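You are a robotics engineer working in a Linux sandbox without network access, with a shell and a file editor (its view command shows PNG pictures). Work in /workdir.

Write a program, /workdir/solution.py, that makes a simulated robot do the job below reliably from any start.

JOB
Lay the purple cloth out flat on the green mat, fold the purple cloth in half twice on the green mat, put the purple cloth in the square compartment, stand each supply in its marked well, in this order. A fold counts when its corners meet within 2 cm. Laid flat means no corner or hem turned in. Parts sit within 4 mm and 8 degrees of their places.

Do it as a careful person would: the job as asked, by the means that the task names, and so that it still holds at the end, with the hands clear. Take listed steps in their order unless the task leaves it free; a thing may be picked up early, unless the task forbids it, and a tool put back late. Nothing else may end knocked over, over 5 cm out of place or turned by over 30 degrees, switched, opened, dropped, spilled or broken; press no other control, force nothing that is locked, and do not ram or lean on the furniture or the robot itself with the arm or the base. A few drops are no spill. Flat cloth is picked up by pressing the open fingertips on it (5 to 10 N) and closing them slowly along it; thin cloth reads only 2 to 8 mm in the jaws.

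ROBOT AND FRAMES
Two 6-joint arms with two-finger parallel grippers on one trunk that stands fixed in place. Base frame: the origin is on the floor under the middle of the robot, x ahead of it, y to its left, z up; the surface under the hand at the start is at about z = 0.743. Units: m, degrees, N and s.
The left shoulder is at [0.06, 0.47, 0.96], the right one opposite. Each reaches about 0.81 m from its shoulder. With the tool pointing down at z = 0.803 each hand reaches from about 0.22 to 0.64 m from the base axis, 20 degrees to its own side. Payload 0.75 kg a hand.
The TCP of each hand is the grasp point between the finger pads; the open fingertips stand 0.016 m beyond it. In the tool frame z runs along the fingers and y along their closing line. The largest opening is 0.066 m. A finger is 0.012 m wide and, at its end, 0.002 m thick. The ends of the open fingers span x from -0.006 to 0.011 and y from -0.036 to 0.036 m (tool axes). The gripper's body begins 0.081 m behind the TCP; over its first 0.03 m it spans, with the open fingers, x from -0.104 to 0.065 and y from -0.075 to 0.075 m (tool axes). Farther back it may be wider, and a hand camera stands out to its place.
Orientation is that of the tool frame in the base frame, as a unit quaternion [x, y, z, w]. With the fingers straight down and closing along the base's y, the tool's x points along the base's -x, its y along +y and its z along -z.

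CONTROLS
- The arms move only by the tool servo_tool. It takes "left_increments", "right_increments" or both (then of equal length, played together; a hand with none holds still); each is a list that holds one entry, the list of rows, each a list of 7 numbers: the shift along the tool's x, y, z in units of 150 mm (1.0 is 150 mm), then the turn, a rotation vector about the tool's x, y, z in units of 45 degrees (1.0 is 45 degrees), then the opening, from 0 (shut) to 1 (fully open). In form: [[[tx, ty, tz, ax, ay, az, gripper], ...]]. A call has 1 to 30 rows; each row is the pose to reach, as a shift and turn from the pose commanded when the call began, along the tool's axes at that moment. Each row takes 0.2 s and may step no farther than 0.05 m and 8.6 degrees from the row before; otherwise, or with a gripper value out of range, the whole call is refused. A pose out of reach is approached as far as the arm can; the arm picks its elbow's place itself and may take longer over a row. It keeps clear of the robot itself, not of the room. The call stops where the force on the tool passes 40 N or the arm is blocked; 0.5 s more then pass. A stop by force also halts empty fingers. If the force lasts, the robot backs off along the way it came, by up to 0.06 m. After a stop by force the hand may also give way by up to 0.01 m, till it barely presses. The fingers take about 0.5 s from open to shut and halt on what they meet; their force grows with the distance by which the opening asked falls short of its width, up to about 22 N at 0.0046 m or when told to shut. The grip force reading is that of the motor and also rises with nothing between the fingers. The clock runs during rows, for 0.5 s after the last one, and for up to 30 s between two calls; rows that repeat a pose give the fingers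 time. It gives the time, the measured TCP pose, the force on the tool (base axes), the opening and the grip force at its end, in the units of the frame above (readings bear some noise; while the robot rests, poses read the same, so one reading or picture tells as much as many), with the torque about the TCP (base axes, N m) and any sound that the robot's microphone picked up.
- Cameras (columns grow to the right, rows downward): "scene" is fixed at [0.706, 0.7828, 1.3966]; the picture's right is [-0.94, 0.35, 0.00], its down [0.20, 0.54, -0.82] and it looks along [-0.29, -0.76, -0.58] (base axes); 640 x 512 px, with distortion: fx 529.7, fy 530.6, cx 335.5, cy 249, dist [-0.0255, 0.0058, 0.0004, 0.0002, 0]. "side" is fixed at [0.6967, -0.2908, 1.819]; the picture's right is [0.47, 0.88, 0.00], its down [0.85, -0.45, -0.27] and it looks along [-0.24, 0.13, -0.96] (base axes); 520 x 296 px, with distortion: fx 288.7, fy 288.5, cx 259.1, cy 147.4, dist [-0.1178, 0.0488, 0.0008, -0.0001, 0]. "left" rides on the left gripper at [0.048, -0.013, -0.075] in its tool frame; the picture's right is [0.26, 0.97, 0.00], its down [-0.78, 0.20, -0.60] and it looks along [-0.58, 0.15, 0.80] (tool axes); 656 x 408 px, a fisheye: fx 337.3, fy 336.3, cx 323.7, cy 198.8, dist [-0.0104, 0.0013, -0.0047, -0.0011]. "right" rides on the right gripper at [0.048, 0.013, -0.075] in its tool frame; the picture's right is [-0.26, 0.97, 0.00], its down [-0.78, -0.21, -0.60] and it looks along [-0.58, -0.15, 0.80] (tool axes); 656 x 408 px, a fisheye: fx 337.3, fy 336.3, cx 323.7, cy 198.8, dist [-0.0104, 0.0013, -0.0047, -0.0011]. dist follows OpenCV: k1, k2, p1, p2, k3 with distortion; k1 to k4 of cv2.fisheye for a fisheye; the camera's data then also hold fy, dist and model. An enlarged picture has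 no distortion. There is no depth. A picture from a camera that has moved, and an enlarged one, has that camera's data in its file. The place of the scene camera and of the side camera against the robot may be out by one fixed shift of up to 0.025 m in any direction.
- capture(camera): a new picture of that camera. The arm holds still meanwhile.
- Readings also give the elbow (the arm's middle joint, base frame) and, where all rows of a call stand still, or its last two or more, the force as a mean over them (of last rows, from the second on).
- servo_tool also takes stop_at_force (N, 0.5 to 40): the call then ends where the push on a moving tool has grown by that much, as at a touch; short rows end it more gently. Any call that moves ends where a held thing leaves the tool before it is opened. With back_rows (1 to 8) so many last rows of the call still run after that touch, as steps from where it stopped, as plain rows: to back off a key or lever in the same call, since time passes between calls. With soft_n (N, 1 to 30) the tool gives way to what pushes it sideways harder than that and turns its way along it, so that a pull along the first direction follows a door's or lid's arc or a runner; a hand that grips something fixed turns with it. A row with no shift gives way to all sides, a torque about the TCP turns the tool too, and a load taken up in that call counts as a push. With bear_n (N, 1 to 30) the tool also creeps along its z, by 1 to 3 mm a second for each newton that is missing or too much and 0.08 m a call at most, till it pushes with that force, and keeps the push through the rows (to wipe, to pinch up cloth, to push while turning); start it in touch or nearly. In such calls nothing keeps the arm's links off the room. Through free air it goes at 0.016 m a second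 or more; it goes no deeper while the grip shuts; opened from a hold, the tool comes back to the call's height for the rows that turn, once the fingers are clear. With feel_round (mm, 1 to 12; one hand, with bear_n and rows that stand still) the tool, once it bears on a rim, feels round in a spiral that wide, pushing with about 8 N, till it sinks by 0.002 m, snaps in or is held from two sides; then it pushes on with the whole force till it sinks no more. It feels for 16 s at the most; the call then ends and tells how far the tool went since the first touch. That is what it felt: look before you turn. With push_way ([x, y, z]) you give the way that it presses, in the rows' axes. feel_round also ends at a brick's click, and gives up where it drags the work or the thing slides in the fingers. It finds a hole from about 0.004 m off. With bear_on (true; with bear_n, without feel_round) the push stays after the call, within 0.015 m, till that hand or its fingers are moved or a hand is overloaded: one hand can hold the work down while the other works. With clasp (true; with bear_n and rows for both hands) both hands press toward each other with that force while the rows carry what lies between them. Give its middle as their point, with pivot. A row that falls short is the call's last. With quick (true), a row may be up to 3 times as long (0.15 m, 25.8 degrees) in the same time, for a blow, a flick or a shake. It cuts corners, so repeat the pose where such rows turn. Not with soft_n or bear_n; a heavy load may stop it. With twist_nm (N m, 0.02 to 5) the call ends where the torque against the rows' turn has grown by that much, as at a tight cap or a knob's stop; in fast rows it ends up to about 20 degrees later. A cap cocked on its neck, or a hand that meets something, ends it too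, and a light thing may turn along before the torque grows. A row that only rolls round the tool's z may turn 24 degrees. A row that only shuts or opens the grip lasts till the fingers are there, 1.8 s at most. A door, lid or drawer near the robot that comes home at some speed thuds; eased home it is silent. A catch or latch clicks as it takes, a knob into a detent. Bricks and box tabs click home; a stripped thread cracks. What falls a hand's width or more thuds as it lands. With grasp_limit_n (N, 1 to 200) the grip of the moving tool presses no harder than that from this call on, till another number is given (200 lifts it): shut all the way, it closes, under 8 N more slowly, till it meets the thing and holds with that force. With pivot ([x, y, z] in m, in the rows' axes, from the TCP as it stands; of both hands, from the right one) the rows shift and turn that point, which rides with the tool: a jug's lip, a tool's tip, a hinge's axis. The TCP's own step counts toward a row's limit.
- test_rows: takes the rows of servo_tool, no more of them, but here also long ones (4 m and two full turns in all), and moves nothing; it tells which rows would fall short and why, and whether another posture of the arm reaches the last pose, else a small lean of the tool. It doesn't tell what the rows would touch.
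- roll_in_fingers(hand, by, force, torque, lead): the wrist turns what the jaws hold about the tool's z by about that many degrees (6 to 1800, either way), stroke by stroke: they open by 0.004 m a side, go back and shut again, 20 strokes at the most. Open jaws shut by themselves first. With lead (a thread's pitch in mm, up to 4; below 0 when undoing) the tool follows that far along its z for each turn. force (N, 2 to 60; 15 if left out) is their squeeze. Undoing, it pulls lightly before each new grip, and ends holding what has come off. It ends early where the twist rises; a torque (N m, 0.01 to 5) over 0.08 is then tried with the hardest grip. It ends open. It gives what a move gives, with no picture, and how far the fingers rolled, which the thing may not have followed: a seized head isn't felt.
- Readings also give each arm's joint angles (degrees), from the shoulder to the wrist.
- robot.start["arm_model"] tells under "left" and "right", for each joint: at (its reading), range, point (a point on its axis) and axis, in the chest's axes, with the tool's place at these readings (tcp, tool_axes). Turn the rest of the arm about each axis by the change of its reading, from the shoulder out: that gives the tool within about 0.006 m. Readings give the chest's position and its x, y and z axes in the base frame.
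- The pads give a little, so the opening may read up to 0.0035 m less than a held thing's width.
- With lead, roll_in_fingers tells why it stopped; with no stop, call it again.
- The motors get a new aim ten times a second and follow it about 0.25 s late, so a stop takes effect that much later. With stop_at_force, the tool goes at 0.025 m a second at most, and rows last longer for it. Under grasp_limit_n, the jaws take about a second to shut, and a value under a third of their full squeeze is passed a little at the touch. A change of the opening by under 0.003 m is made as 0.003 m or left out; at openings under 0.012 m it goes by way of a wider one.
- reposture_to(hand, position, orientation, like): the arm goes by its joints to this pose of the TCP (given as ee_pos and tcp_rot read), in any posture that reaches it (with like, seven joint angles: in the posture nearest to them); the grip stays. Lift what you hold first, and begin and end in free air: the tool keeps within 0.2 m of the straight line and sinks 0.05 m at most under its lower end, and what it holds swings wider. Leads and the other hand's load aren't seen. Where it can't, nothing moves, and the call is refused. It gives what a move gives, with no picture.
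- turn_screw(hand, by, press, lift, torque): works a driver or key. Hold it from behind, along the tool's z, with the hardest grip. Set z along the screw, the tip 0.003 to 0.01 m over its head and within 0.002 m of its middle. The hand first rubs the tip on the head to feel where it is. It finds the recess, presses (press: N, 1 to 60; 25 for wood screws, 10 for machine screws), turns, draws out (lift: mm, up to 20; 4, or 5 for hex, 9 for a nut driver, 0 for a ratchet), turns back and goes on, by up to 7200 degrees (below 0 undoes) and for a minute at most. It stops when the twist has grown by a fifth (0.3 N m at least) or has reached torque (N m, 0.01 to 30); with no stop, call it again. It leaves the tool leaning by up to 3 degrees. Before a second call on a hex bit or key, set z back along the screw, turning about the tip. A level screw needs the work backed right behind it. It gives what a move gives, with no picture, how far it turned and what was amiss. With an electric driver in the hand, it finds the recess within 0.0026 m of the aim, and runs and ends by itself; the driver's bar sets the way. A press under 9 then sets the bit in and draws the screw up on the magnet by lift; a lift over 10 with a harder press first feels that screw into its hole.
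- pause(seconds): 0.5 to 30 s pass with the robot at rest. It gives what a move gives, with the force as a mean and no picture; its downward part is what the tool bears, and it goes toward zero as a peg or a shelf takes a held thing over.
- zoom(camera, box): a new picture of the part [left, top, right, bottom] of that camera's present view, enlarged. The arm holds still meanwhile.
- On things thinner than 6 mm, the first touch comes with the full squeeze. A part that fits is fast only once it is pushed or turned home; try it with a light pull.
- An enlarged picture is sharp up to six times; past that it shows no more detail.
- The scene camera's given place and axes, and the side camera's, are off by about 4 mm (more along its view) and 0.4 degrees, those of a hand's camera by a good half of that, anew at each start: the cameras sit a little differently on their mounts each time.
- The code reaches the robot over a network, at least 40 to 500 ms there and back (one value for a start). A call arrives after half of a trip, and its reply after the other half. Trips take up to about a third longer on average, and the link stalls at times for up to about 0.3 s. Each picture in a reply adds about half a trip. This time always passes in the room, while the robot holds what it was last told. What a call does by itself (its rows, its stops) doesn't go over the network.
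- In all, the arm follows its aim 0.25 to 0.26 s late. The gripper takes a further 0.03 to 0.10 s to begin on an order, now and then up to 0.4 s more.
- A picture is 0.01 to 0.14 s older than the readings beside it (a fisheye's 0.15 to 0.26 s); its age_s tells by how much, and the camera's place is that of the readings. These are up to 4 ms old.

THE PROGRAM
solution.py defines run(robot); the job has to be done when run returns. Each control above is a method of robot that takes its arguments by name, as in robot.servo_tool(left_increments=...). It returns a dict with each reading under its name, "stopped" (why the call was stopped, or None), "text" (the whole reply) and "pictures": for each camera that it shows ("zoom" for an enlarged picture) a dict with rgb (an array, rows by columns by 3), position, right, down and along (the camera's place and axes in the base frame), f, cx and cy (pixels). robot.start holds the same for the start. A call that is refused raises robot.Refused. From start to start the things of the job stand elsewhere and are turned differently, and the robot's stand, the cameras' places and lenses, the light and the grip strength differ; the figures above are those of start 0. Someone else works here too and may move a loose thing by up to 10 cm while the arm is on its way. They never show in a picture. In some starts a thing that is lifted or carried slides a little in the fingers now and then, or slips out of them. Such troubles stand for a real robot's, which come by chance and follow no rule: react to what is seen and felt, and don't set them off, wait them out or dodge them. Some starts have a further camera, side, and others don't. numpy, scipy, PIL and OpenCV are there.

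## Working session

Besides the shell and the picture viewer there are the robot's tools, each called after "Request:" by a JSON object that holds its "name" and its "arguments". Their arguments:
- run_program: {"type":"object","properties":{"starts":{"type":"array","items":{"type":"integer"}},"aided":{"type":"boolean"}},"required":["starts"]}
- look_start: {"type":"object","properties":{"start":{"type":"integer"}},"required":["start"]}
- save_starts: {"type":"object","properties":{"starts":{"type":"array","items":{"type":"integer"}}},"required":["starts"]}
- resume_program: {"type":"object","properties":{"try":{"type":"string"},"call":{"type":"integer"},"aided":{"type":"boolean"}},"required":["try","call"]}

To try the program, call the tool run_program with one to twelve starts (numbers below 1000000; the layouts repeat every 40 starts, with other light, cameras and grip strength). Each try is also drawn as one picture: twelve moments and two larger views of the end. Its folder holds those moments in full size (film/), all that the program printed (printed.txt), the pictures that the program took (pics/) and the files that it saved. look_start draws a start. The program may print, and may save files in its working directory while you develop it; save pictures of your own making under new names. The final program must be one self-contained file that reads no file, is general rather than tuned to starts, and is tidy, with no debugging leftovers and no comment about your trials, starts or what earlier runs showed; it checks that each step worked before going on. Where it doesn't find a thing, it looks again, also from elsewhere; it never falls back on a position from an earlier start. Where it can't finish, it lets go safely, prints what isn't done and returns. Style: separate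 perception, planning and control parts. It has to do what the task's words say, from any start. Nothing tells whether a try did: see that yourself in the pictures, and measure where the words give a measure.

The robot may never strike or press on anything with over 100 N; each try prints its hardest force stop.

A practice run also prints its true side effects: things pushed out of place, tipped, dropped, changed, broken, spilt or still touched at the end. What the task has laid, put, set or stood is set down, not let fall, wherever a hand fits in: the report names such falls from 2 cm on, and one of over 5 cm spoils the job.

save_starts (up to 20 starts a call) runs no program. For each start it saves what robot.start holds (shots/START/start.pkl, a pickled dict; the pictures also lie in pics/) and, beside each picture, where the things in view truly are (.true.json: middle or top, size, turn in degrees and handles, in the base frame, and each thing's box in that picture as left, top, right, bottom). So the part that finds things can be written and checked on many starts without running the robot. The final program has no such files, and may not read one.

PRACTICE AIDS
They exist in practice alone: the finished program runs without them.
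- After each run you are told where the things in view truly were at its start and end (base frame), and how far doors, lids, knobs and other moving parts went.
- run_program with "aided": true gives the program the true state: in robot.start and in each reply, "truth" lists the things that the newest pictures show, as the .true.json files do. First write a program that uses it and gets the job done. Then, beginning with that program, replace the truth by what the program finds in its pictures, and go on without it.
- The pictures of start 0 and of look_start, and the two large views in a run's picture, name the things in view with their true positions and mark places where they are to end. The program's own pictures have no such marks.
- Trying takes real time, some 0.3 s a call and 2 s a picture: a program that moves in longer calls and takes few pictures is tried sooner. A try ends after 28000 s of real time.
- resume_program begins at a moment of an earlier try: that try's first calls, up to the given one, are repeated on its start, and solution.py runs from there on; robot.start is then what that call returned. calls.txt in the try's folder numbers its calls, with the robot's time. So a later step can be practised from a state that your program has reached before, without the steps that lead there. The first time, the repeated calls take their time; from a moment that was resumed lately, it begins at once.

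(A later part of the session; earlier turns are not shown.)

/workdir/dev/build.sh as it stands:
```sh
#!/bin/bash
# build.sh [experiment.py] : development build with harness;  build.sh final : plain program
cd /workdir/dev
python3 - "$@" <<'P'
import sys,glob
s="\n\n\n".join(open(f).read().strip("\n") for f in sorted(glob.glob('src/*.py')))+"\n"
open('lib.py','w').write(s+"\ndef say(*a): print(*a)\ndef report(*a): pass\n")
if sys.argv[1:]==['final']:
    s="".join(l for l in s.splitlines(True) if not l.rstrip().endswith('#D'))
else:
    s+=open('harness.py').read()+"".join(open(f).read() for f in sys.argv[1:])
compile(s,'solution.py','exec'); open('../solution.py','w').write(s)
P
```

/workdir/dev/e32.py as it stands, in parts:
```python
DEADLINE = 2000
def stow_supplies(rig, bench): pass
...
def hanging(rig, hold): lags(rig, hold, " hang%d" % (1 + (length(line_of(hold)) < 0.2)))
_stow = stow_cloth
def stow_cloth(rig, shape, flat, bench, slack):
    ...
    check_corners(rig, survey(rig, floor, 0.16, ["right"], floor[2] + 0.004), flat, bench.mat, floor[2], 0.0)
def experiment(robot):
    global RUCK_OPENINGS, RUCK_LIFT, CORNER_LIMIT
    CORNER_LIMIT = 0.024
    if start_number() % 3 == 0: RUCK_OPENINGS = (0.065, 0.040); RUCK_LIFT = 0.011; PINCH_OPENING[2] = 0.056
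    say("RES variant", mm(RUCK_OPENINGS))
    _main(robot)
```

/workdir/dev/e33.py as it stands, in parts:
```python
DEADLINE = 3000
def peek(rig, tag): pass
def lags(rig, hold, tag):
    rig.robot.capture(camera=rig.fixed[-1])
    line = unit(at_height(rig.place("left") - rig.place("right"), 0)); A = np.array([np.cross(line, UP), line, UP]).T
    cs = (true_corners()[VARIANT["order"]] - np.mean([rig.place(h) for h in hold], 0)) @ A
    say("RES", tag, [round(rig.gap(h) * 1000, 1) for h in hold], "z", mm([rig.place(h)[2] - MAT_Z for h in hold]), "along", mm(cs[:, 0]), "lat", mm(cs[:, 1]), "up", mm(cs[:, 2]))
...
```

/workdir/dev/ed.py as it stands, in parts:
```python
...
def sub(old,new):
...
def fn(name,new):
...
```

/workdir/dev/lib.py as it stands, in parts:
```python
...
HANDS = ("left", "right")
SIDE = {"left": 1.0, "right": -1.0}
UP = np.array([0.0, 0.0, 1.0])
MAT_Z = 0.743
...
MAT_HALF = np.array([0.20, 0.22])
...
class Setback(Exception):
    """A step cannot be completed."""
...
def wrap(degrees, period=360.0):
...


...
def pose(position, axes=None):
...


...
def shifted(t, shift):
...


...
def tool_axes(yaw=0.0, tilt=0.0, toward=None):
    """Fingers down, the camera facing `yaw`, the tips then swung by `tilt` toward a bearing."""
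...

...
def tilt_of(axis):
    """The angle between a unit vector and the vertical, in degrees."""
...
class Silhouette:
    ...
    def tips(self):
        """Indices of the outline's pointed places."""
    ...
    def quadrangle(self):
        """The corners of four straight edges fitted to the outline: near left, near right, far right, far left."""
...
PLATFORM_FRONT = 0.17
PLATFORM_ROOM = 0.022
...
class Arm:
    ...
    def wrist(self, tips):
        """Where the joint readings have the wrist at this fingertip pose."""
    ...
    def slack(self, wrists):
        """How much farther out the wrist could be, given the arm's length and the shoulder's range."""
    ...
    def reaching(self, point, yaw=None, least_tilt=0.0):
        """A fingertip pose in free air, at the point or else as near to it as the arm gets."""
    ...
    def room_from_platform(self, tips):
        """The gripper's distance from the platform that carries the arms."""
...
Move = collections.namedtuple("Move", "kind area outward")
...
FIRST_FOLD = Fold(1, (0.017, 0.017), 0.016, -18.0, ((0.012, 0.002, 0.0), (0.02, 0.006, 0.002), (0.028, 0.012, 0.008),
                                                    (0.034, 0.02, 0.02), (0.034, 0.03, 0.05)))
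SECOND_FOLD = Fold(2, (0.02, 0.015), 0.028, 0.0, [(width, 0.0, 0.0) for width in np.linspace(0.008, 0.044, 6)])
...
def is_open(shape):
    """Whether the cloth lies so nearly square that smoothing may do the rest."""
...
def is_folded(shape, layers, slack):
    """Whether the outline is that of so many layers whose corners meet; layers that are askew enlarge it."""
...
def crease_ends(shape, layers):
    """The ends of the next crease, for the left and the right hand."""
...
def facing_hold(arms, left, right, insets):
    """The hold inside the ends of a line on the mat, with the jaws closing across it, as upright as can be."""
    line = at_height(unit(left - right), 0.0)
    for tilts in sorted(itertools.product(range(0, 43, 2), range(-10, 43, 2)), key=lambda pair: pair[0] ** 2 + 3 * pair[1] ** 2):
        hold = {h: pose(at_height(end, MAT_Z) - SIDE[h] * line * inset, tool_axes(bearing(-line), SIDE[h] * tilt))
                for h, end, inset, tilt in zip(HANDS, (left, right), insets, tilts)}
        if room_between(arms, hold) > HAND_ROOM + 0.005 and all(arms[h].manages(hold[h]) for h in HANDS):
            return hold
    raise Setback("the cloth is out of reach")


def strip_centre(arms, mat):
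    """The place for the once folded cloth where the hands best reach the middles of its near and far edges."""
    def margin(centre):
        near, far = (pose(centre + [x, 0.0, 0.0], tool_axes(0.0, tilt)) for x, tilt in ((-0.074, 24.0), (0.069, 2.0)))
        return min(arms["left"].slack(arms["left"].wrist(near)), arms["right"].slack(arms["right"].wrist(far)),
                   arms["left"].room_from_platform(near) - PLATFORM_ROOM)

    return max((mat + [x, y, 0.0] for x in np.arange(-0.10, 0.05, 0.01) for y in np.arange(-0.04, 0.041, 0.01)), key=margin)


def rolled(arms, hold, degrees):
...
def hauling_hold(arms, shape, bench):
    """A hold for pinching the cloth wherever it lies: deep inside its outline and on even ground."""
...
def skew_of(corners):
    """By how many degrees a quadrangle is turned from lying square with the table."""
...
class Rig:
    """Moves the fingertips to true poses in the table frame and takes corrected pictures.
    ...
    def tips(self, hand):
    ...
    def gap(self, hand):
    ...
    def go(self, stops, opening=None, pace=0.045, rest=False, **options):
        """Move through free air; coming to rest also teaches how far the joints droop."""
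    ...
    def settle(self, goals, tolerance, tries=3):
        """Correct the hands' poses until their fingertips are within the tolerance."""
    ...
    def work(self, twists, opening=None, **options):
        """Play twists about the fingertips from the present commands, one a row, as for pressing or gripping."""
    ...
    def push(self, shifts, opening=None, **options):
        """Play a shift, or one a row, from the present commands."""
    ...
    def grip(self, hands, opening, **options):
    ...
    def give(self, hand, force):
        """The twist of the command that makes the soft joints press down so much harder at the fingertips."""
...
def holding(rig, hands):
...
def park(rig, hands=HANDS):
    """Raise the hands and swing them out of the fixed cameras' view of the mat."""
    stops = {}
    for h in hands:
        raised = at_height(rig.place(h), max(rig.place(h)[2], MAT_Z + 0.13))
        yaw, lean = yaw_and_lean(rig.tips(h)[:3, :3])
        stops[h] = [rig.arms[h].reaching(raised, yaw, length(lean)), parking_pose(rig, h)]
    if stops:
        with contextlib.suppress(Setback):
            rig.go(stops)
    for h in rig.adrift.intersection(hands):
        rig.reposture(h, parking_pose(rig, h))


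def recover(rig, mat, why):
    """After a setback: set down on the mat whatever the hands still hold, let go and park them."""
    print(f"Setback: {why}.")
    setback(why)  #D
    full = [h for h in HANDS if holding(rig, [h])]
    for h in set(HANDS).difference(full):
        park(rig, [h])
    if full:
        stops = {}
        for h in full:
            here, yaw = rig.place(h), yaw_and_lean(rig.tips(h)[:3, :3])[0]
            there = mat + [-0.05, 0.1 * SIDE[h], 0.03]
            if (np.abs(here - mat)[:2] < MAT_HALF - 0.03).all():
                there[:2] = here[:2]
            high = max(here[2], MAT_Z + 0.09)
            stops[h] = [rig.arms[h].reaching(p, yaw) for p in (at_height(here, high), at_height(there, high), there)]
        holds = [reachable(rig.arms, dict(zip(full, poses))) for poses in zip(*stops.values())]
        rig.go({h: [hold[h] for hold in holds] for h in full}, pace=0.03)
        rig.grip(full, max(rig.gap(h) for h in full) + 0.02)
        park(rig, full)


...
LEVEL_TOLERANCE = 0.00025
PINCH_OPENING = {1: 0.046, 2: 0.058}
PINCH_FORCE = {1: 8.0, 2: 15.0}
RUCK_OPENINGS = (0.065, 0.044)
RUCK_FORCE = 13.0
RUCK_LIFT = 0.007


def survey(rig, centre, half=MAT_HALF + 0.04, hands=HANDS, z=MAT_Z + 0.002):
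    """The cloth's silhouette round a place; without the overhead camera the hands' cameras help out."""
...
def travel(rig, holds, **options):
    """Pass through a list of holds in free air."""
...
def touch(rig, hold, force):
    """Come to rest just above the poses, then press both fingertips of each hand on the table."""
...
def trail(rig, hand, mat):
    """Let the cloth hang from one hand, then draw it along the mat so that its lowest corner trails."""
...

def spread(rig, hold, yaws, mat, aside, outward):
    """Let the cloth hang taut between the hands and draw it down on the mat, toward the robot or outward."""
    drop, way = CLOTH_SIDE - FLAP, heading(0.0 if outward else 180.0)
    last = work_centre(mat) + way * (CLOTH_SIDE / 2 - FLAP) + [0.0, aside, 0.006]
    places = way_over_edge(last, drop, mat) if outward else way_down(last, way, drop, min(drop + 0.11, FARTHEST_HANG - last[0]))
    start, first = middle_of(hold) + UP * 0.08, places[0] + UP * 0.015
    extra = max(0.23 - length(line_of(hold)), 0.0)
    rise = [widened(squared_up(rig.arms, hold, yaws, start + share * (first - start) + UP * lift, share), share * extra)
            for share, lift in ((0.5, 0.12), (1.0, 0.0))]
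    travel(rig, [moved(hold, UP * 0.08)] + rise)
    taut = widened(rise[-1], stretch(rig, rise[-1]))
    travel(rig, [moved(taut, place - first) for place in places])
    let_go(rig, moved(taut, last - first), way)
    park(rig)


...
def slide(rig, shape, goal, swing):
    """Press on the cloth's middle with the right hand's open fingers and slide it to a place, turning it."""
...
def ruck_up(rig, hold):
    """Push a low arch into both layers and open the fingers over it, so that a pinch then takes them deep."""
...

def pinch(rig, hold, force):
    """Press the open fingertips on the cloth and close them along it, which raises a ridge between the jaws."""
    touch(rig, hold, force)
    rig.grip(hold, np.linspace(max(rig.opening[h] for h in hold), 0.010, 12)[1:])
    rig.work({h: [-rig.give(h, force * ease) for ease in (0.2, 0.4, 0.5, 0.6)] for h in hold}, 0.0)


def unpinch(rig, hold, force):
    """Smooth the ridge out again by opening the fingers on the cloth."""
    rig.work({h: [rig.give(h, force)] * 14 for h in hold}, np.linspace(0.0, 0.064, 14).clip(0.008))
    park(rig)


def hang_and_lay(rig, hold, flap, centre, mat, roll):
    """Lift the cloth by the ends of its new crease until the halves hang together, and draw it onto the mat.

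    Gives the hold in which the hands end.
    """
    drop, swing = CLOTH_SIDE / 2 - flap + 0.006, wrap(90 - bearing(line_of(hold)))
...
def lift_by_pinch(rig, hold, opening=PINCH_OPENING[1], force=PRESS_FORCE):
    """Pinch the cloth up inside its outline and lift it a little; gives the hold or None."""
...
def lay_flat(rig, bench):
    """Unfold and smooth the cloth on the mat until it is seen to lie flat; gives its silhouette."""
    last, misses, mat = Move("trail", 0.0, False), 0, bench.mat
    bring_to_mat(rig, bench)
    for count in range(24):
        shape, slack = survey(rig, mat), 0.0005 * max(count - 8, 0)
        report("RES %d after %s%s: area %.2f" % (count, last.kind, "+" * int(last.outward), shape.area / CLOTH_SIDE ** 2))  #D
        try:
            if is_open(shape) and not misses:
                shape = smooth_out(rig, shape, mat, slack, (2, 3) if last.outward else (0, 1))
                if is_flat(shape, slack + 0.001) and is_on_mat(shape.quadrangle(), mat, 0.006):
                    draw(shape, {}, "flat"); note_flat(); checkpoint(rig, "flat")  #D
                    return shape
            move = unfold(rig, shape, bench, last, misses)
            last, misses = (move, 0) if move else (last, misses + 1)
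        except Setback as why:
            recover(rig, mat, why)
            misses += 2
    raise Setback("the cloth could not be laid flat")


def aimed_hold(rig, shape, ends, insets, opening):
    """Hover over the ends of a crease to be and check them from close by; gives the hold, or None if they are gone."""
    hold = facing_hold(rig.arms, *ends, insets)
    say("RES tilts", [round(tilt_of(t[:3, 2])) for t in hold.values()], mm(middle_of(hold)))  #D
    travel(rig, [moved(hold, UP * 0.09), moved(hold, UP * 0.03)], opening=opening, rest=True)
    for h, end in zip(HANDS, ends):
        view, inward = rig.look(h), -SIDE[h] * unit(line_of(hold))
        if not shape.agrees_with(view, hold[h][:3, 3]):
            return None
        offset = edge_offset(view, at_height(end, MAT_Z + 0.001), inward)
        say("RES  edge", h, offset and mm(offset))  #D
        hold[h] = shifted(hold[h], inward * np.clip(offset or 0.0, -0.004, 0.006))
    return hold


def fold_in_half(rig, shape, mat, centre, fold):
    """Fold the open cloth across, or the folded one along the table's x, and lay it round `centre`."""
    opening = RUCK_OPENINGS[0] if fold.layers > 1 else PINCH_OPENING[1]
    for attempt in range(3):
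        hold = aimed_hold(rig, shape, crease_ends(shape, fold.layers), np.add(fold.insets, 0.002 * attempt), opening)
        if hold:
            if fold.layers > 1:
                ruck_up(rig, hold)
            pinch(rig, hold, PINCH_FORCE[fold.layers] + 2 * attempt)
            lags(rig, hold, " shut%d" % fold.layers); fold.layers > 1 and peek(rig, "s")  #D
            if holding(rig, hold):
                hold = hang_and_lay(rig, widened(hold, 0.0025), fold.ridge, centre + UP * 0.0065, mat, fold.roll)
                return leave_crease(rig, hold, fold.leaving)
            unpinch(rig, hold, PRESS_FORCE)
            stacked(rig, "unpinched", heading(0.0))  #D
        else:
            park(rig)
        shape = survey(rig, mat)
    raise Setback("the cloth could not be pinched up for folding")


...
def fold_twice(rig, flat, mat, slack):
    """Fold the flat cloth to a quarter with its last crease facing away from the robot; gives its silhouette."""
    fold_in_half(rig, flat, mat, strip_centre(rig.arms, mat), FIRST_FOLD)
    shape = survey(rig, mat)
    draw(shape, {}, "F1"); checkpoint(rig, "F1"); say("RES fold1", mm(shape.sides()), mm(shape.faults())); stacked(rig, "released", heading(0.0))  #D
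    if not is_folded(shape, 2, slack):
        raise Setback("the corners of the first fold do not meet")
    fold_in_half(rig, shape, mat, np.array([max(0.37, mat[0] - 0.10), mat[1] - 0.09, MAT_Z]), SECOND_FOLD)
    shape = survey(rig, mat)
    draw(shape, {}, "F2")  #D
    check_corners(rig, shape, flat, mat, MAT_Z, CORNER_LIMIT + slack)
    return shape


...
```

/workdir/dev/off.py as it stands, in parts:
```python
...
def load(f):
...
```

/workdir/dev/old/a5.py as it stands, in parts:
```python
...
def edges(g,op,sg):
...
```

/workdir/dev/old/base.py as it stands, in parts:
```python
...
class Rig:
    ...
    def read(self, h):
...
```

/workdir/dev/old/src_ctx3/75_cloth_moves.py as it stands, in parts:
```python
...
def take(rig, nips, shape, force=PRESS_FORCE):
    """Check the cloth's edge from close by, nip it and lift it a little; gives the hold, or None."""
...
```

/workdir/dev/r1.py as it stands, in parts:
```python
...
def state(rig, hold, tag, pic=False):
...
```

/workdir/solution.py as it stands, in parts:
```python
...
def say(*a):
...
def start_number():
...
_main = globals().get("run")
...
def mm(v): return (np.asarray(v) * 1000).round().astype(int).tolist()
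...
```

```bash
cd /workdir/dev; cat > /tmp/e.py <<'E'
exec(open('ed.py').read())
fn('strip_centre','''def strip_centre(arms, mat):
    """The place for the once folded cloth where the hands best reach the middles of its near and far edges."""
    def margin(centre, tilts):
        near, far = (pose(centre + [x, 0.0, 0.0], tool_axes(0.0, tilt)) for x, tilt in zip((-0.066, 0.069), tilts))
        return min(arms["left"].slack(arms["left"].wrist(near)), arms["right"].slack(arms["right"].wrist(far)),
                   arms["left"].room_from_platform(near) - PLATFORM_ROOM)

    return max((mat + [x, y, 0.0] for x in np.arange(-0.11, 0.05, 0.01) for y in np.arange(-0.04, 0.041, 0.005)),
               key=lambda centre: margin(centre, (24.0, 4.0)))
''')
fn('ruck_up','')
fn('pinch','''def pinch(rig, hold, force):
    """Press the open fingertips on the cloth and close them along it, which raises a ridge between the jaws."""
    touch(rig, hold, force)
    rig.grip(hold, np.linspace(max(rig.opening[h] for h in hold), 0.010, 12)[1:])
    rig.work({h: [-rig.give(h, force * ease) for ease in (0.2, 0.4, 0.5, 0.6)] for h in hold}, 0.0)


def pinch_layers(rig, hold, force):
    """Pinch up the folded cloth. The left hand, by its open edges, presses only until a ridge has begun.

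    So the lower layer is free to rise all the way inside the upper one.
    """
    touch(rig, hold, force)
    rig.grip(hold, np.linspace(rig.opening["left"], RIDGE_OPENING, 9)[1:])
    rig.settle({"left": shifted(rig.tips("left"), UP * RIDGE_LIFT)}, 0.002, 2)
    closing = list(np.linspace(RIDGE_OPENING, 0.0, 10)[1:])
    rig.push({h: np.zeros((len(closing) + 4, 3)) for h in hold}, {"left": [RIDGE_OPENING] * 3 + closing, "right": closing})
''')
sub('''PINCH_OPENING = {1: 0.046, 2: 0.058}
PINCH_FORCE = {1: 8.0, 2: 15.0}
RUCK_OPENINGS = (0.065, 0.044)
RUCK_FORCE = 13.0
RUCK_LIFT = 0.007
''','''PINCH_OPENING = {1: 0.046, 2: 0.065}
PINCH_FORCE = {1: 8.0, 2: 12.0}
RIDGE_OPENING = 0.032
RIDGE_LIFT = 0.005
''')
sub('''    opening = RUCK_OPENINGS[0] if fold.layers > 1 else PINCH_OPENING[1]
''','''    opening, take = PINCH_OPENING[fold.layers], pinch_layers if fold.layers > 1 else pinch
''')
sub('''            if fold.layers > 1:
                ruck_up(rig, hold)
            pinch(rig, hold, PINCH_FORCE[fold.layers] + 2 * attempt)
''','''            take(rig, hold, PINCH_FORCE[fold.layers] + 2 * attempt)
''')
sub('''        rig.go({h: [hold[h] for hold in holds] for h in full}, pace=0.03)
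        rig.grip(full, max(rig.gap(h) for h in full) + 0.02)
''','''        with contextlib.suppress(Setback):
            rig.go({h: [hold[h] for hold in holds] for h in full}, pace=0.03)
        rig.grip(full, max(rig.gap(h) for h in full) + 0.02)
''')
sub('''            there = mat + [-0.05, 0.1 * SIDE[h], 0.03]
            if (np.abs(here - mat)[:2] < MAT_HALF - 0.03).all():
                there[:2] = here[:2]
            high = max(here[2], MAT_Z + 0.09)
''','''            there, high = mat + [-0.05, 0.1 * SIDE[h], 0.03], max(here[2], MAT_Z + 0.09)
            if (np.abs(here - mat)[:2] < MAT_HALF - 0.02).all():
                there[:2], high = here[:2], here[2]
''')
sub('''def spread(rig, hold, yaws''','''def tug_free(rig, hand, mat):
    """Draw held cloth that has caught on the mat low over the mat's edge, then trail it back."""
    beyond = [PLATFORM_FRONT + 0.03 if mat[0] > 0.45 else 0.74, mat[1] + 0.15 * SIDE[hand], MAT_Z + 0.04]
    travel(rig, [{hand: rig.arms[hand].reaching(np.array(beyond))}], pace=0.015)
    trail(rig, hand, mat)


def spread(rig, hold, yaws''')
sub('''    last, misses, mat = Move("trail", 0.0, False), 0, bench.mat
''','''    last, misses, caught, mat = Move("trail", 0.0, False), 0, False, bench.mat
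''')
sub('''        try:
            if is_open(shape) and not misses:
''','''        try:
            hold = caught and lift_by_pinch(rig, hauling_hold(rig.arms, shape, bench))
            if hold:
                tug_free(rig, *hold, mat)
                last, misses, caught = Move("trail", shape.area, False), 0, False
                continue
            if is_open(shape) and not misses:
''')
sub('''            recover(rig, mat, why)
            misses += 2
''','''            caught = bool(rig.state["stopped"]) and any(holding(rig, [h]) for h in HANDS)
            recover(rig, mat, why)
            misses += 2
''')
sub('''    fold_in_half(rig, flat, mat, strip_centre(rig.arms, mat), FIRST_FOLD)
    shape = survey(rig, mat)
''','''    centre = strip_centre(rig.arms, mat)
    fold_in_half(rig, flat, mat, centre, FIRST_FOLD)
    shape = survey(rig, mat)
    if is_folded(shape, 2, slack) and not facing_hold(rig.arms, *crease_ends(shape, 2), SECOND_FOLD.insets):
        slide(rig, shape, centre, wrap(-skew_of(shape.quadrangle()), 90.0))
        shape = survey(rig, mat)
''')
sub('''            return hold
    raise Setback("the cloth is out of reach")


def strip_centre''','''            return hold
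    return None


def strip_centre''')
sub('''with the jaws closing across it, as upright as can be."""''','''with the jaws closing across it, as upright as can be; or None."""''')
sub('''    hold = facing_hold(rig.arms, *ends, insets)
''','''    hold = facing_hold(rig.arms, *ends, insets)
    if not hold:
        raise Setback("the cloth is out of reach")
''')
E
python3 - < /tmp/e.py; grep -n "facing_hold\|^def wrap\|^def skew_of" -A0 src/*; sed -n '/^def wrap/,/^$/p;/^def skew_of/,/^$/p' src/*.py; grep -n "^PLATFORM_FRONT\|^MAT_HALF" src/*; ./build.sh common.py e33.py
cat > /tmp/x.py <<'E'
import pickle,numpy as np
exec(open('lib.py').read())
for s in (400,408,413,411,405):
  c=pickle.load(open(f'/workdir/runs/055_start{s}/ck_F1.pkl','rb'))
  class R: start=c['start']
  rig=Rig(R); rig.__dict__.update(c['rig'])
  for h in HANDS: rig.arms[h].__dict__.update(c['arms'][h])
  p=strip_centre(rig.arms,c['mat']); print(s,c['mat'].round(3),p.round(3), [rig.arms[h].reaching(np.array([x,-0.04+0.15*SIDE[h],MAT_Z+.04]))[:3,3].round(2).tolist() for h in HANDS for x in (PLATFORM_FRONT+.03,.74)])
  if s>400: continue
  for y in np.arange(-0.09,-0.03,0.01):
    print(round(y,2),*["%2d/%2d"%tuple(round(tilt_of(t[:3,2])) for t in hold.values()) if (hold:=facing_hold(rig.arms,np.array([x-0.083,y]),np.array([x+0.083,y]),(0.02,0.015))) else "  -  " for x in np.arange(0.41,0.47,0.01)])
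E
python3 - < /tmp/x.py
```

```text
src/10_geometry.py:54:def wrap(degrees, period=360.0):
--
src/50_cloth_plan.py:292:def facing_hold(arms, left, right, insets):
--
src/50_cloth_plan.py:349:def skew_of(corners):
--
src/77_cloth_steps.py:114:    hold = facing_hold(rig.arms, *ends, insets)
--
src/77_cloth_steps.py:167:    if is_folded(shape, 2, slack) and not facing_hold(rig.arms, *crease_ends(shape, 2), SECOND_FOLD.insets):
def wrap(degrees, period=360.0):
    return (degrees + period / 2) % period - period / 2

def skew_of(corners):
    """By how many degrees a quadrangle is turned from lying square with the table."""
    return bearing(corners[2] + corners[3] - corners[0] - corners[1] - across(corners[0] + corners[3] - corners[1] - corners[2]))
# ======================================================================================
# Planning: grasps on the supplies and their ways
# ======================================================================================

src/10_geometry.py:22:MAT_HALF = np.array([0.20, 0.22])
src/40_arm.py:8:PLATFORM_FRONT = 0.17
400 [ 0.538 -0.036  0.743] [ 0.428 -0.066  0.743] [[0.2, 0.11, 0.78], [0.73, 0.12, 0.78], [0.2, -0.19, 0.78], [0.74, -0.19, 0.78]]
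-0.09   -     -     -     -     -     -  
-0.08 22/ 8 24/ 6 30/ 0   -     -     -  
-0.07 24/ 6 26/ 2 28/ 0 30/ 2 30/ 4 32/ 8
-0.06 26/ 2 28/ 0 30/ 2 30/ 4 32/ 8 32/10
-0.05 28/ 0 30/ 2 30/ 4 32/ 8 32/10   -  
-0.04 30/ 2 30/ 4 32/ 8 32/10   -     -  
408 [ 0.53  -0.048  0.743] [ 0.42  -0.073  0.743] [[0.2, 0.11, 0.78], [0.72, 0.12, 0.78], [0.2, -0.19, 0.78], [0.74, -0.19, 0.78]]
413 [ 0.526 -0.06   0.743] [ 0.416 -0.085  0.743] [[0.2, 0.11, 0.78], [0.72, 0.12, 0.78], [0.2, -0.19, 0.78], [0.74, -0.19, 0.78]]
411 [ 0.491 -0.038  0.743] [ 0.401 -0.058  0.743] [[0.2, 0.11, 0.78], [0.73, 0.12, 0.78], [0.2, -0.19, 0.78], [0.74, -0.19, 0.78]]
405 [ 0.37  -0.043  0.743] [ 0.38  -0.063  0.743] [[0.2, 0.11, 0.78], [0.71, 0.13, 0.78], [0.2, -0.19, 0.78], [0.74, -0.19, 0.78]]
```

```bash
cd /workdir/dev; python3 - <<'E'
s=open('e32.py').read()
s=s[:s.index('_stow = stow_cloth')].replace('DEADLINE = 2000','DEADLINE = 1380')+'''
def experiment(robot):
    global RIDGE_OPENING, SECOND_FOLD, CORNER_LIMIT
    k = ([408, 413, 411, 417, 419, 410, 403, 405, 406, 361, 365, 367] + [start_number()]).index(start_number())
    CORNER_LIMIT = 0.036; RIDGE_OPENING = (0.042, 0.032, 0.022)[k % 3]
    SECOND_FOLD = SECOND_FOLD._replace(roll=-18.0, leaving=FIRST_FOLD.leaving) if k % 2 else SECOND_FOLD._replace(roll=-14.0)
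    say("RES variant", mm(RIDGE_OPENING), SECOND_FOLD.roll)
    _main(robot)
'''
open('e34.py','w').write(s)
E
./build.sh common.py e34.py; sed -i 's/^DEADLINE = 1380/DEADLINE = 16/' ../solution.py; timeout 100 python3 dry.py 3 4; grep -n "Traceback\|SETBACK\|OVERREACH" /tmp/dry_start3/log.txt | head; ./build.sh common.py e34.py; cp -r src old/src_run057
```

```text
[#223 288s r7] RES seen 9 [4, 0] 0.9 [173, 171, 168, 174] [[1, 1, 1, 2], [2, 2, 2, 2]]
[#224 288s r7] RES evened [[3, -168, 50, 50], [3, -168, 50, 50]]
[#225 288s r7] CHECKPOINT even
[#225 288s r7] END
Not put away: glue pot, pin tube, ribbon roll, thread bobbin, foam ball.
```

Request:
{"name": "run_program", "arguments": {"starts": [408,413,411,417,419,410,403,405,406,361,365,367], "aided": true}}

```text
start 408: the program ran to its end; ended at 408 s after 249 calls; force stops 0; side effects: kit crepe is still touched; picture: runs/057_start408/film.png
truly, at the start (base frame, m): purple cloth middle [0.662, 0.312, 0.761], its own corners [[0.601, 0.4, 0.741], [0.57, 0.289, 0.741], [0.581, 0.257, 0.742], [0.705, 0.332, 0.78]], 20% lying open; green mat top [0.525, -0.04, 0.743], turned -90.0 degrees; square compartment top [0.552, -0.395, 0.745], turned -90.0 degrees; small foam ball middle [0.385, 0.367, 0.762], turned -76.0 degrees; small glue pot middle [0.381, 0.285, 0.761], turned -175.0 degrees; blue pin tube middle [0.443, 0.372, 0.764], turned 106.0 degrees; red ribbon roll middle [0.35, 0.22, 0.755], turned -3.0 degrees; gold thread bobbin middle [0.491, 0.227, 0.76], turned 126.0 degrees
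truly, at the end (base frame, m): purple cloth middle [0.495, -0.025, 0.745], its own corners [[0.668, 0.132, 0.744], [0.649, -0.189, 0.751], [0.328, -0.179, 0.754], [0.341, 0.148, 0.754]], 97% lying open; green mat top [0.525, -0.04, 0.743], turned -90.0 degrees; square compartment top [0.552, -0.395, 0.745], turned -90.0 degrees; small foam ball middle [0.385, 0.367, 0.762], turned -76.0 degrees; small glue pot middle [0.381, 0.285, 0.761], turned -175.0 degrees; blue pin tube middle [0.443, 0.372, 0.764], turned 106.0 degrees; red ribbon roll middle [0.35, 0.22, 0.755], turned -3.0 degrees; gold thread bobbin middle [0.491, 0.227, 0.76], turned 126.0 degrees; wooden kit case middle [0.51, -0.395, 0.752], turned -90.0 degrees
Setback: the corners of the second fold do not meet.
TimeoutError: practice time limit

start 413: the program ran to its end; ended at 335 s after 202 calls; force stops 0; side effects: none; picture: runs/057_start413/film.png
truly, at the start (base frame, m): purple cloth middle [0.631, 0.321, 0.764], its own corners [[0.537, 0.343, 0.741], [0.603, 0.273, 0.741], [0.602, 0.213, 0.741], [0.624, 0.372, 0.797]], 21% lying open; green mat top [0.525, -0.04, 0.743], turned -90.0 degrees; square compartment top [0.552, -0.395, 0.745], turned -90.0 degrees; small foam ball middle [0.424, 0.265, 0.762], turned -153.0 degrees; small glue pot middle [0.358, 0.413, 0.761], turned -144.0 degrees; blue pin tube middle [0.356, 0.215, 0.764], turned -71.0 degrees; red ribbon roll middle [0.538, 0.43, 0.755], turned 133.0 degrees; gold thread bobbin middle [0.459, 0.326, 0.76], turned -76.0 degrees
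truly, at the end (base frame, m): purple cloth middle [0.556, -0.386, 0.75], its own corners [[0.632, -0.298, 0.746], [0.641, -0.317, 0.751], [0.638, -0.307, 0.746], [0.641, -0.316, 0.753]], 25% lying open; green mat top [0.525, -0.04, 0.743], turned -90.0 degrees; square compartment top [0.552, -0.395, 0.745], turned -90.0 degrees; small foam ball middle [0.424, 0.265, 0.762], turned -153.0 degrees; small glue pot middle [0.358, 0.413, 0.761], turned -144.0 degrees; blue pin tube middle [0.356, 0.215, 0.764], turned -71.0 degrees; red ribbon roll middle [0.538, 0.43, 0.755], turned 133.0 degrees; gold thread bobbin middle [0.459, 0.326, 0.76], turned -76.0 degrees; wooden kit case middle [0.51, -0.395, 0.752], turned -90.0 degrees
Not put away: glue pot, pin tube, ribbon roll, thread bobbin, foam ball.

start 411: the program ran to its end; ended at 441 s after 269 calls; force stops 0; side effects: kit crepe is still touched; picture: runs/057_start411/film.png
truly, at the start (base frame, m): purple cloth middle [0.594, 0.295, 0.759], its own corners [[0.511, 0.334, 0.741], [0.564, 0.256, 0.741], [0.56, 0.185, 0.741], [0.709, 0.332, 0.744]], 22% lying open; green mat top [0.475, -0.04, 0.743], turned -90.0 degrees; square compartment top [0.502, -0.395, 0.745], turned -90.0 degrees; small foam ball middle [0.413, 0.321, 0.762], turned -142.0 degrees; small glue pot middle [0.337, 0.242, 0.761], turned -37.0 degrees; blue pin tube middle [0.387, 0.401, 0.764], turned -7.0 degrees; red ribbon roll middle [0.402, 0.243, 0.755], turned 101.0 degrees; gold thread bobbin middle [0.311, 0.451, 0.76], turned -41.0 degrees
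truly, at the end (base frame, m): purple cloth middle [0.449, -0.136, 0.754], its own corners [[0.609, -0.195, 0.748], [0.36, -0.105, 0.768], [0.326, -0.031, 0.752], [0.382, -0.094, 0.771]], 29% lying open; green mat top [0.475, -0.04, 0.743], turned -90.0 degrees; square compartment top [0.502, -0.395, 0.745], turned -90.0 degrees; small foam ball middle [0.413, 0.321, 0.762], turned -142.0 degrees; small glue pot middle [0.337, 0.242, 0.761], turned -37.0 degrees; blue pin tube middle [0.387, 0.401, 0.764], turned -7.0 degrees; red ribbon roll middle [0.402, 0.243, 0.755], turned 101.0 degrees; gold thread bobbin middle [0.311, 0.451, 0.76], turned -41.0 degrees; wooden kit case middle [0.46, -0.395, 0.752], turned -90.0 degrees
Setback: the corners of the second fold do not meet.
TimeoutError: practice time limit

start 417: the program ran to its end; ended at 508 s after 284 calls; force stops 0; side effects: kit crepe is still touched; picture: runs/057_start417/film.png
truly, at the start (base frame, m): purple cloth middle [0.533, 0.312, 0.766], its own corners [[0.482, 0.407, 0.741], [0.488, 0.288, 0.741], [0.468, 0.223, 0.741], [0.558, 0.383, 0.756]], 18% lying open; green mat top [0.425, -0.04, 0.743], turned -90.0 degrees; square compartment top [0.452, -0.395, 0.745], turned -90.0 degrees; small foam ball middle [0.276, 0.293, 0.762], turned -73.0 degrees; small glue pot middle [0.319, 0.213, 0.761], turned 55.0 degrees; blue pin tube middle [0.369, 0.327, 0.764], turned 68.0 degrees; red ribbon roll middle [0.388, 0.434, 0.755], turned 10.0 degrees; gold thread bobbin middle [0.379, 0.236, 0.76], turned 75.0 degrees
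truly, at the end (base frame, m): purple cloth middle [0.378, -0.061, 0.871], its own corners [[0.289, -0.084, 0.801], [0.304, -0.05, 0.804], [0.304, -0.073, 0.784], [0.296, -0.077, 0.803]], 7% lying open; green mat top [0.425, -0.04, 0.743], turned -90.0 degrees; square compartment top [0.452, -0.395, 0.745], turned -90.0 degrees; small foam ball middle [0.276, 0.293, 0.762], turned -73.0 degrees; small glue pot middle [0.319, 0.213, 0.761], turned 55.0 degrees; blue pin tube middle [0.369, 0.327, 0.764], turned 68.0 degrees; red ribbon roll middle [0.388, 0.434, 0.755], turned 10.0 degrees; gold thread bobbin middle [0.379, 0.236, 0.76], turned 75.0 degrees; wooden kit case middle [0.41, -0.395, 0.752], turned -90.0 degrees
TimeoutError: practice time limit

start 419: the program ran to its end; ended at 442 s after 256 calls; force stops 0; side effects: kit crepe is still touched; picture: runs/057_start419/film.png
truly, at the start (base frame, m): purple cloth middle [0.547, 0.303, 0.761], its own corners [[0.446, 0.353, 0.741], [0.515, 0.261, 0.741], [0.519, 0.199, 0.741], [0.618, 0.382, 0.741]], 21% lying open; green mat top [0.425, -0.04, 0.743], turned -90.0 degrees; square compartment top [0.452, -0.395, 0.745], turned -90.0 degrees; small foam ball middle [0.409, 0.439, 0.762], turned -154.0 degrees; small glue pot middle [0.288, 0.367, 0.761], turned 132.0 degrees; blue pin tube middle [0.323, 0.223, 0.764], turned -137.0 degrees; red ribbon roll middle [0.298, 0.289, 0.755], turned -151.0 degrees; gold thread bobbin middle [0.378, 0.272, 0.76], turned -136.0 degrees
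truly, at the end (base frame, m): purple cloth middle [0.455, -0.019, 0.746], its own corners [[0.314, -0.192, 0.75], [0.301, 0.138, 0.747], [0.602, 0.15, 0.744], [0.599, -0.182, 0.754]], 88% lying open; green mat top [0.425, -0.04, 0.743], turned -90.0 degrees; square compartment top [0.452, -0.395, 0.745], turned -90.0 degrees; small foam ball middle [0.409, 0.439, 0.762], turned -154.0 degrees; small glue pot middle [0.288, 0.367, 0.761], turned 132.0 degrees; blue pin tube middle [0.323, 0.223, 0.764], turned -137.0 degrees; red ribbon roll middle [0.298, 0.289, 0.755], turned -151.0 degrees; gold thread bobbin middle [0.378, 0.272, 0.76], turned -136.0 degrees; wooden kit case middle [0.41, -0.395, 0.752], turned -90.0 degrees
Setback: the corners of the second fold do not meet.
TimeoutError: practice time limit

start 410: the program ran to its end; ended at 448 s after 261 calls; force stops 0; side effects: kit crepe is still touched; picture: runs/057_start410/film.png
truly, at the start (base frame, m): purple cloth middle [0.503, 0.325, 0.763], its own corners [[0.413, 0.382, 0.741], [0.476, 0.288, 0.741], [0.489, 0.209, 0.741], [0.575, 0.387, 0.741]], 20% lying open; green mat top [0.425, -0.04, 0.743], turned -90.0 degrees; square compartment top [0.452, -0.395, 0.745], turned -90.0 degrees; small foam ball middle [0.294, 0.489, 0.762], turned -121.0 degrees; small glue pot middle [0.397, 0.433, 0.761], turned 137.0 degrees; blue pin tube middle [0.301, 0.234, 0.764], turned -55.0 degrees; red ribbon roll middle [0.364, 0.298, 0.755], turned 152.0 degrees; gold thread bobbin middle [0.402, 0.219, 0.76], turned 17.0 degrees
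truly, at the end (base frame, m): purple cloth middle [0.386, -0.056, 0.748], its own corners [[0.322, -0.209, 0.744], [0.316, -0.196, 0.749], [0.302, 0.084, 0.752], [0.304, 0.081, 0.75]], 43% lying open; green mat top [0.425, -0.04, 0.743], turned -90.0 degrees; square compartment top [0.452, -0.395, 0.745], turned -90.0 degrees; small foam ball middle [0.294, 0.489, 0.762], turned -121.0 degrees; small glue pot middle [0.397, 0.433, 0.761], turned 137.0 degrees; blue pin tube middle [0.301, 0.234, 0.764], turned -55.0 degrees; red ribbon roll middle [0.364, 0.298, 0.755], turned 152.0 degrees; gold thread bobbin middle [0.402, 0.219, 0.76], turned 17.0 degrees; wooden kit case middle [0.41, -0.395, 0.752], turned -90.0 degrees
TimeoutError: practice time limit

start 403: the program ran to its end; ended at 413 s after 246 calls; force stops 0; side effects: kit crepe is still touched; picture: runs/057_start403/film.png
truly, at the start (base frame, m): purple cloth middle [0.518, 0.305, 0.76], its own corners [[0.438, 0.366, 0.741], [0.491, 0.267, 0.741], [0.502, 0.184, 0.741], [0.623, 0.32, 0.742]], 21% lying open; green mat top [0.425, -0.04, 0.743], turned -90.0 degrees; square compartment top [0.452, -0.395, 0.745], turned -90.0 degrees; small foam ball middle [0.309, 0.388, 0.762], turned 131.0 degrees; small glue pot middle [0.326, 0.229, 0.761], turned -176.0 degrees; blue pin tube middle [0.395, 0.439, 0.764], turned -85.0 degrees; red ribbon roll middle [0.321, 0.311, 0.755], turned -90.0 degrees; gold thread bobbin middle [0.375, 0.328, 0.76], turned -111.0 degrees
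truly, at the end (base frame, m): purple cloth middle [0.436, -0.014, 0.745], its own corners [[0.58, 0.141, 0.755], [0.291, 0.141, 0.757], [0.273, -0.182, 0.747], [0.556, -0.141, 0.744]], 93% lying open; green mat top [0.425, -0.04, 0.743], turned -90.0 degrees; square compartment top [0.452, -0.395, 0.745], turned -90.0 degrees; small foam ball middle [0.309, 0.388, 0.762], turned 131.0 degrees; small glue pot middle [0.326, 0.229, 0.761], turned -176.0 degrees; blue pin tube middle [0.395, 0.439, 0.764], turned -85.0 degrees; red ribbon roll middle [0.321, 0.311, 0.755], turned -90.0 degrees; gold thread bobbin middle [0.375, 0.328, 0.76], turned -111.0 degrees; wooden kit case middle [0.41, -0.395, 0.752], turned -90.0 degrees
Setback: the corners of the second fold do not meet.
TimeoutError: practice time limit

start 405: the program ran to its end; ended at 446 s after 266 calls; force stops 0; side effects: kit crepe is still touched; picture: runs/057_start405/film.png
truly, at the start (base frame, m): purple cloth middle [0.469, 0.286, 0.763], its own corners [[0.389, 0.356, 0.741], [0.44, 0.255, 0.741], [0.431, 0.181, 0.741], [0.537, 0.352, 0.741]], 20% lying open; green mat top [0.375, -0.04, 0.743], turned -90.0 degrees; square compartment top [0.402, -0.395, 0.745], turned -90.0 degrees; small foam ball middle [0.405, 0.425, 0.762], turned 96.0 degrees; small glue pot middle [0.32, 0.236, 0.761], turned -145.0 degrees; blue pin tube middle [0.337, 0.333, 0.764], turned 37.0 degrees; red ribbon roll middle [0.239, 0.245, 0.755], turned -146.0 degrees; gold thread bobbin middle [0.234, 0.366, 0.76], turned 34.0 degrees; wooden kit case middle [0.36, -0.395, 0.752], turned -90.0 degrees
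truly, at the end (base frame, m): purple cloth middle [0.366, -0.124, 0.749], its own corners [[0.291, -0.037, 0.754], [0.312, -0.058, 0.744], [0.266, -0.069, 0.748], [0.299, -0.056, 0.744]], 25% lying open; green mat top [0.375, -0.04, 0.743], turned -90.0 degrees; square compartment top [0.402, -0.395, 0.745], turned -90.0 degrees; small foam ball middle [0.405, 0.425, 0.762], turned 96.0 degrees; small glue pot middle [0.32, 0.236, 0.761], turned -145.0 degrees; blue pin tube middle [0.337, 0.333, 0.764], turned 37.0 degrees; red ribbon roll middle [0.239, 0.245, 0.755], turned -146.0 degrees; gold thread bobbin middle [0.234, 0.366, 0.76], turned 34.0 degrees; wooden kit case middle [0.36, -0.395, 0.752], turned -90.0 degrees
Setback: the corners of the first fold do not meet.
TimeoutError: practice time limit

start 406: the program ran to its end; ended at 311 s after 187 calls; force stops 0; side effects: none; picture: runs/057_start406/film.png
truly, at the start (base frame, m): purple cloth middle [0.525, 0.302, 0.763], its own corners [[0.456, 0.383, 0.741], [0.485, 0.268, 0.741], [0.479, 0.192, 0.741], [0.649, 0.363, 0.742]], 26% lying open; green mat top [0.425, -0.04, 0.743], turned -90.0 degrees; square compartment top [0.452, -0.395, 0.745], turned -90.0 degrees; small foam ball middle [0.334, 0.355, 0.762], turned 18.0 degrees; small glue pot middle [0.307, 0.288, 0.761], turned 159.0 degrees; blue pin tube middle [0.347, 0.22, 0.764], turned -168.0 degrees; red ribbon roll middle [0.42, 0.46, 0.755], turned 156.0 degrees; gold thread bobbin middle [0.366, 0.291, 0.76], turned -18.0 degrees
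truly, at the end (base frame, m): purple cloth middle [0.459, -0.382, 0.749], its own corners [[0.538, -0.312, 0.753], [0.533, -0.295, 0.746], [0.522, -0.293, 0.757], [0.534, -0.299, 0.751]], 26% lying open; green mat top [0.425, -0.04, 0.743], turned -90.0 degrees; square compartment top [0.452, -0.395, 0.745], turned -90.0 degrees; small foam ball middle [0.334, 0.355, 0.762], turned 18.0 degrees; small glue pot middle [0.307, 0.288, 0.761], turned 159.0 degrees; blue pin tube middle [0.347, 0.22, 0.764], turned -168.0 degrees; red ribbon roll middle [0.42, 0.46, 0.755], turned 156.0 degrees; gold thread bobbin middle [0.366, 0.291, 0.76], turned -18.0 degrees; wooden kit case middle [0.41, -0.395, 0.752], turned -90.0 degrees
Not put away: glue pot, pin tube, ribbon roll, thread bobbin, foam ball.

start 361: the program ran to its end; ended at 474 s after 293 calls; force stops 0; side effects: kit crepe is still touched; picture: runs/057_start361/film.png
truly, at the start (base frame, m): purple cloth middle [0.511, 0.307, 0.759], its own corners [[0.429, 0.35, 0.741], [0.479, 0.272, 0.741], [0.472, 0.205, 0.741], [0.633, 0.333, 0.743]], 22% lying open; green mat top [0.425, -0.04, 0.743], turned -90.0 degrees; square compartment top [0.452, -0.395, 0.745], turned -90.0 degrees; small foam ball middle [0.295, 0.341, 0.762], turned 97.0 degrees; small glue pot middle [0.466, 0.413, 0.761], turned -123.0 degrees; blue pin tube middle [0.356, 0.336, 0.764], turned 62.0 degrees; red ribbon roll middle [0.268, 0.268, 0.755], turned 174.0 degrees; gold thread bobbin middle [0.28, 0.205, 0.76], turned 173.0 degrees
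truly, at the end (base frame, m): purple cloth middle [0.465, -0.032, 0.745], its own corners [[0.631, -0.191, 0.741], [0.313, -0.201, 0.744], [0.29, 0.132, 0.744], [0.626, 0.137, 0.744]], 97% lying open; green mat top [0.425, -0.04, 0.743], turned -90.0 degrees; square compartment top [0.452, -0.395, 0.745], turned -90.0 degrees; small foam ball middle [0.295, 0.341, 0.762], turned 97.0 degrees; small glue pot middle [0.466, 0.413, 0.761], turned -123.0 degrees; blue pin tube middle [0.356, 0.336, 0.764], turned 62.0 degrees; red ribbon roll middle [0.268, 0.268, 0.755], turned 174.0 degrees; gold thread bobbin middle [0.28, 0.205, 0.76], turned 173.0 degrees; wooden kit case middle [0.41, -0.395, 0.752], turned -90.0 degrees
TimeoutError: practice time limit

start 365: the program ran to its end; ended at 448 s after 235 calls; force stops 0; side effects: none; picture: runs/057_start365/film.png
truly, at the start (base frame, m): purple cloth middle [0.469, 0.286, 0.763], its own corners [[0.389, 0.356, 0.741], [0.44, 0.255, 0.741], [0.431, 0.181, 0.741], [0.537, 0.352, 0.741]], 20% lying open; green mat top [0.375, -0.04, 0.743], turned -90.0 degrees; square compartment top [0.402, -0.395, 0.745], turned -90.0 degrees; small foam ball middle [0.405, 0.425, 0.762], turned 96.0 degrees; small glue pot middle [0.32, 0.236, 0.761], turned -145.0 degrees; blue pin tube middle [0.337, 0.332, 0.764], turned 37.0 degrees; red ribbon roll middle [0.239, 0.245, 0.755], turned -146.0 degrees; gold thread bobbin middle [0.234, 0.366, 0.76], turned 34.0 degrees
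truly, at the end (base frame, m): purple cloth middle [0.397, -0.014, 0.745], its own corners [[0.561, -0.185, 0.747], [0.23, -0.17, 0.756], [0.235, 0.154, 0.757], [0.558, 0.142, 0.765]], 98% lying open; green mat top [0.375, -0.04, 0.743], turned -90.0 degrees; square compartment top [0.402, -0.395, 0.745], turned -90.0 degrees; small foam ball middle [0.405, 0.425, 0.762], turned 96.0 degrees; small glue pot middle [0.32, 0.236, 0.761], turned -145.0 degrees; blue pin tube middle [0.337, 0.332, 0.764], turned 37.0 degrees; red ribbon roll middle [0.239, 0.245, 0.755], turned -146.0 degrees; gold thread bobbin middle [0.234, 0.366, 0.76], turned 34.0 degrees; wooden kit case middle [0.36, -0.395, 0.752], turned -90.0 degrees
TimeoutError: practice time limit

start 367: the program ran to its end; ended at 423 s after 251 calls; force stops 1, the hardest at 40 N; side effects: kit crepe is still touched; picture: runs/057_start367/film.png
truly, at the start (base frame, m): purple cloth middle [0.509, 0.316, 0.761], its own corners [[0.458, 0.428, 0.752], [0.447, 0.271, 0.741], [0.455, 0.209, 0.741], [0.58, 0.387, 0.741]], 24% lying open; green mat top [0.425, -0.04, 0.743], turned -90.0 degrees; square compartment top [0.452, -0.395, 0.745], turned -90.0 degrees; small foam ball middle [0.267, 0.352, 0.762], turned 103.0 degrees; small glue pot middle [0.358, 0.309, 0.761], turned -131.0 degrees; blue pin tube middle [0.463, 0.388, 0.764], turned 133.0 degrees; red ribbon roll middle [0.384, 0.431, 0.755], turned -39.0 degrees; gold thread bobbin middle [0.351, 0.228, 0.76], turned -143.0 degrees
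truly, at the end (base frame, m): purple cloth middle [0.346, -0.095, 0.836], its own corners [[0.327, -0.056, 0.744], [0.338, -0.109, 0.767], [0.375, -0.07, 1.037], [0.305, -0.083, 0.75]], 11% lying open; green mat top [0.425, -0.04, 0.743], turned -90.0 degrees; square compartment top [0.452, -0.395, 0.745], turned -90.0 degrees; small foam ball middle [0.267, 0.352, 0.762], turned 103.0 degrees; small glue pot middle [0.358, 0.309, 0.761], turned -131.0 degrees; blue pin tube middle [0.463, 0.388, 0.764], turned 133.0 degrees; red ribbon roll middle [0.384, 0.431, 0.755], turned -39.0 degrees; gold thread bobbin middle [0.351, 0.228, 0.76], turned -143.0 degrees; wooden kit case middle [0.41, -0.395, 0.752], turned -90.0 degrees
Setback: an arm met an obstacle.
Setback: the corners of the second fold do not meet.
TimeoutError: practice time limit
```

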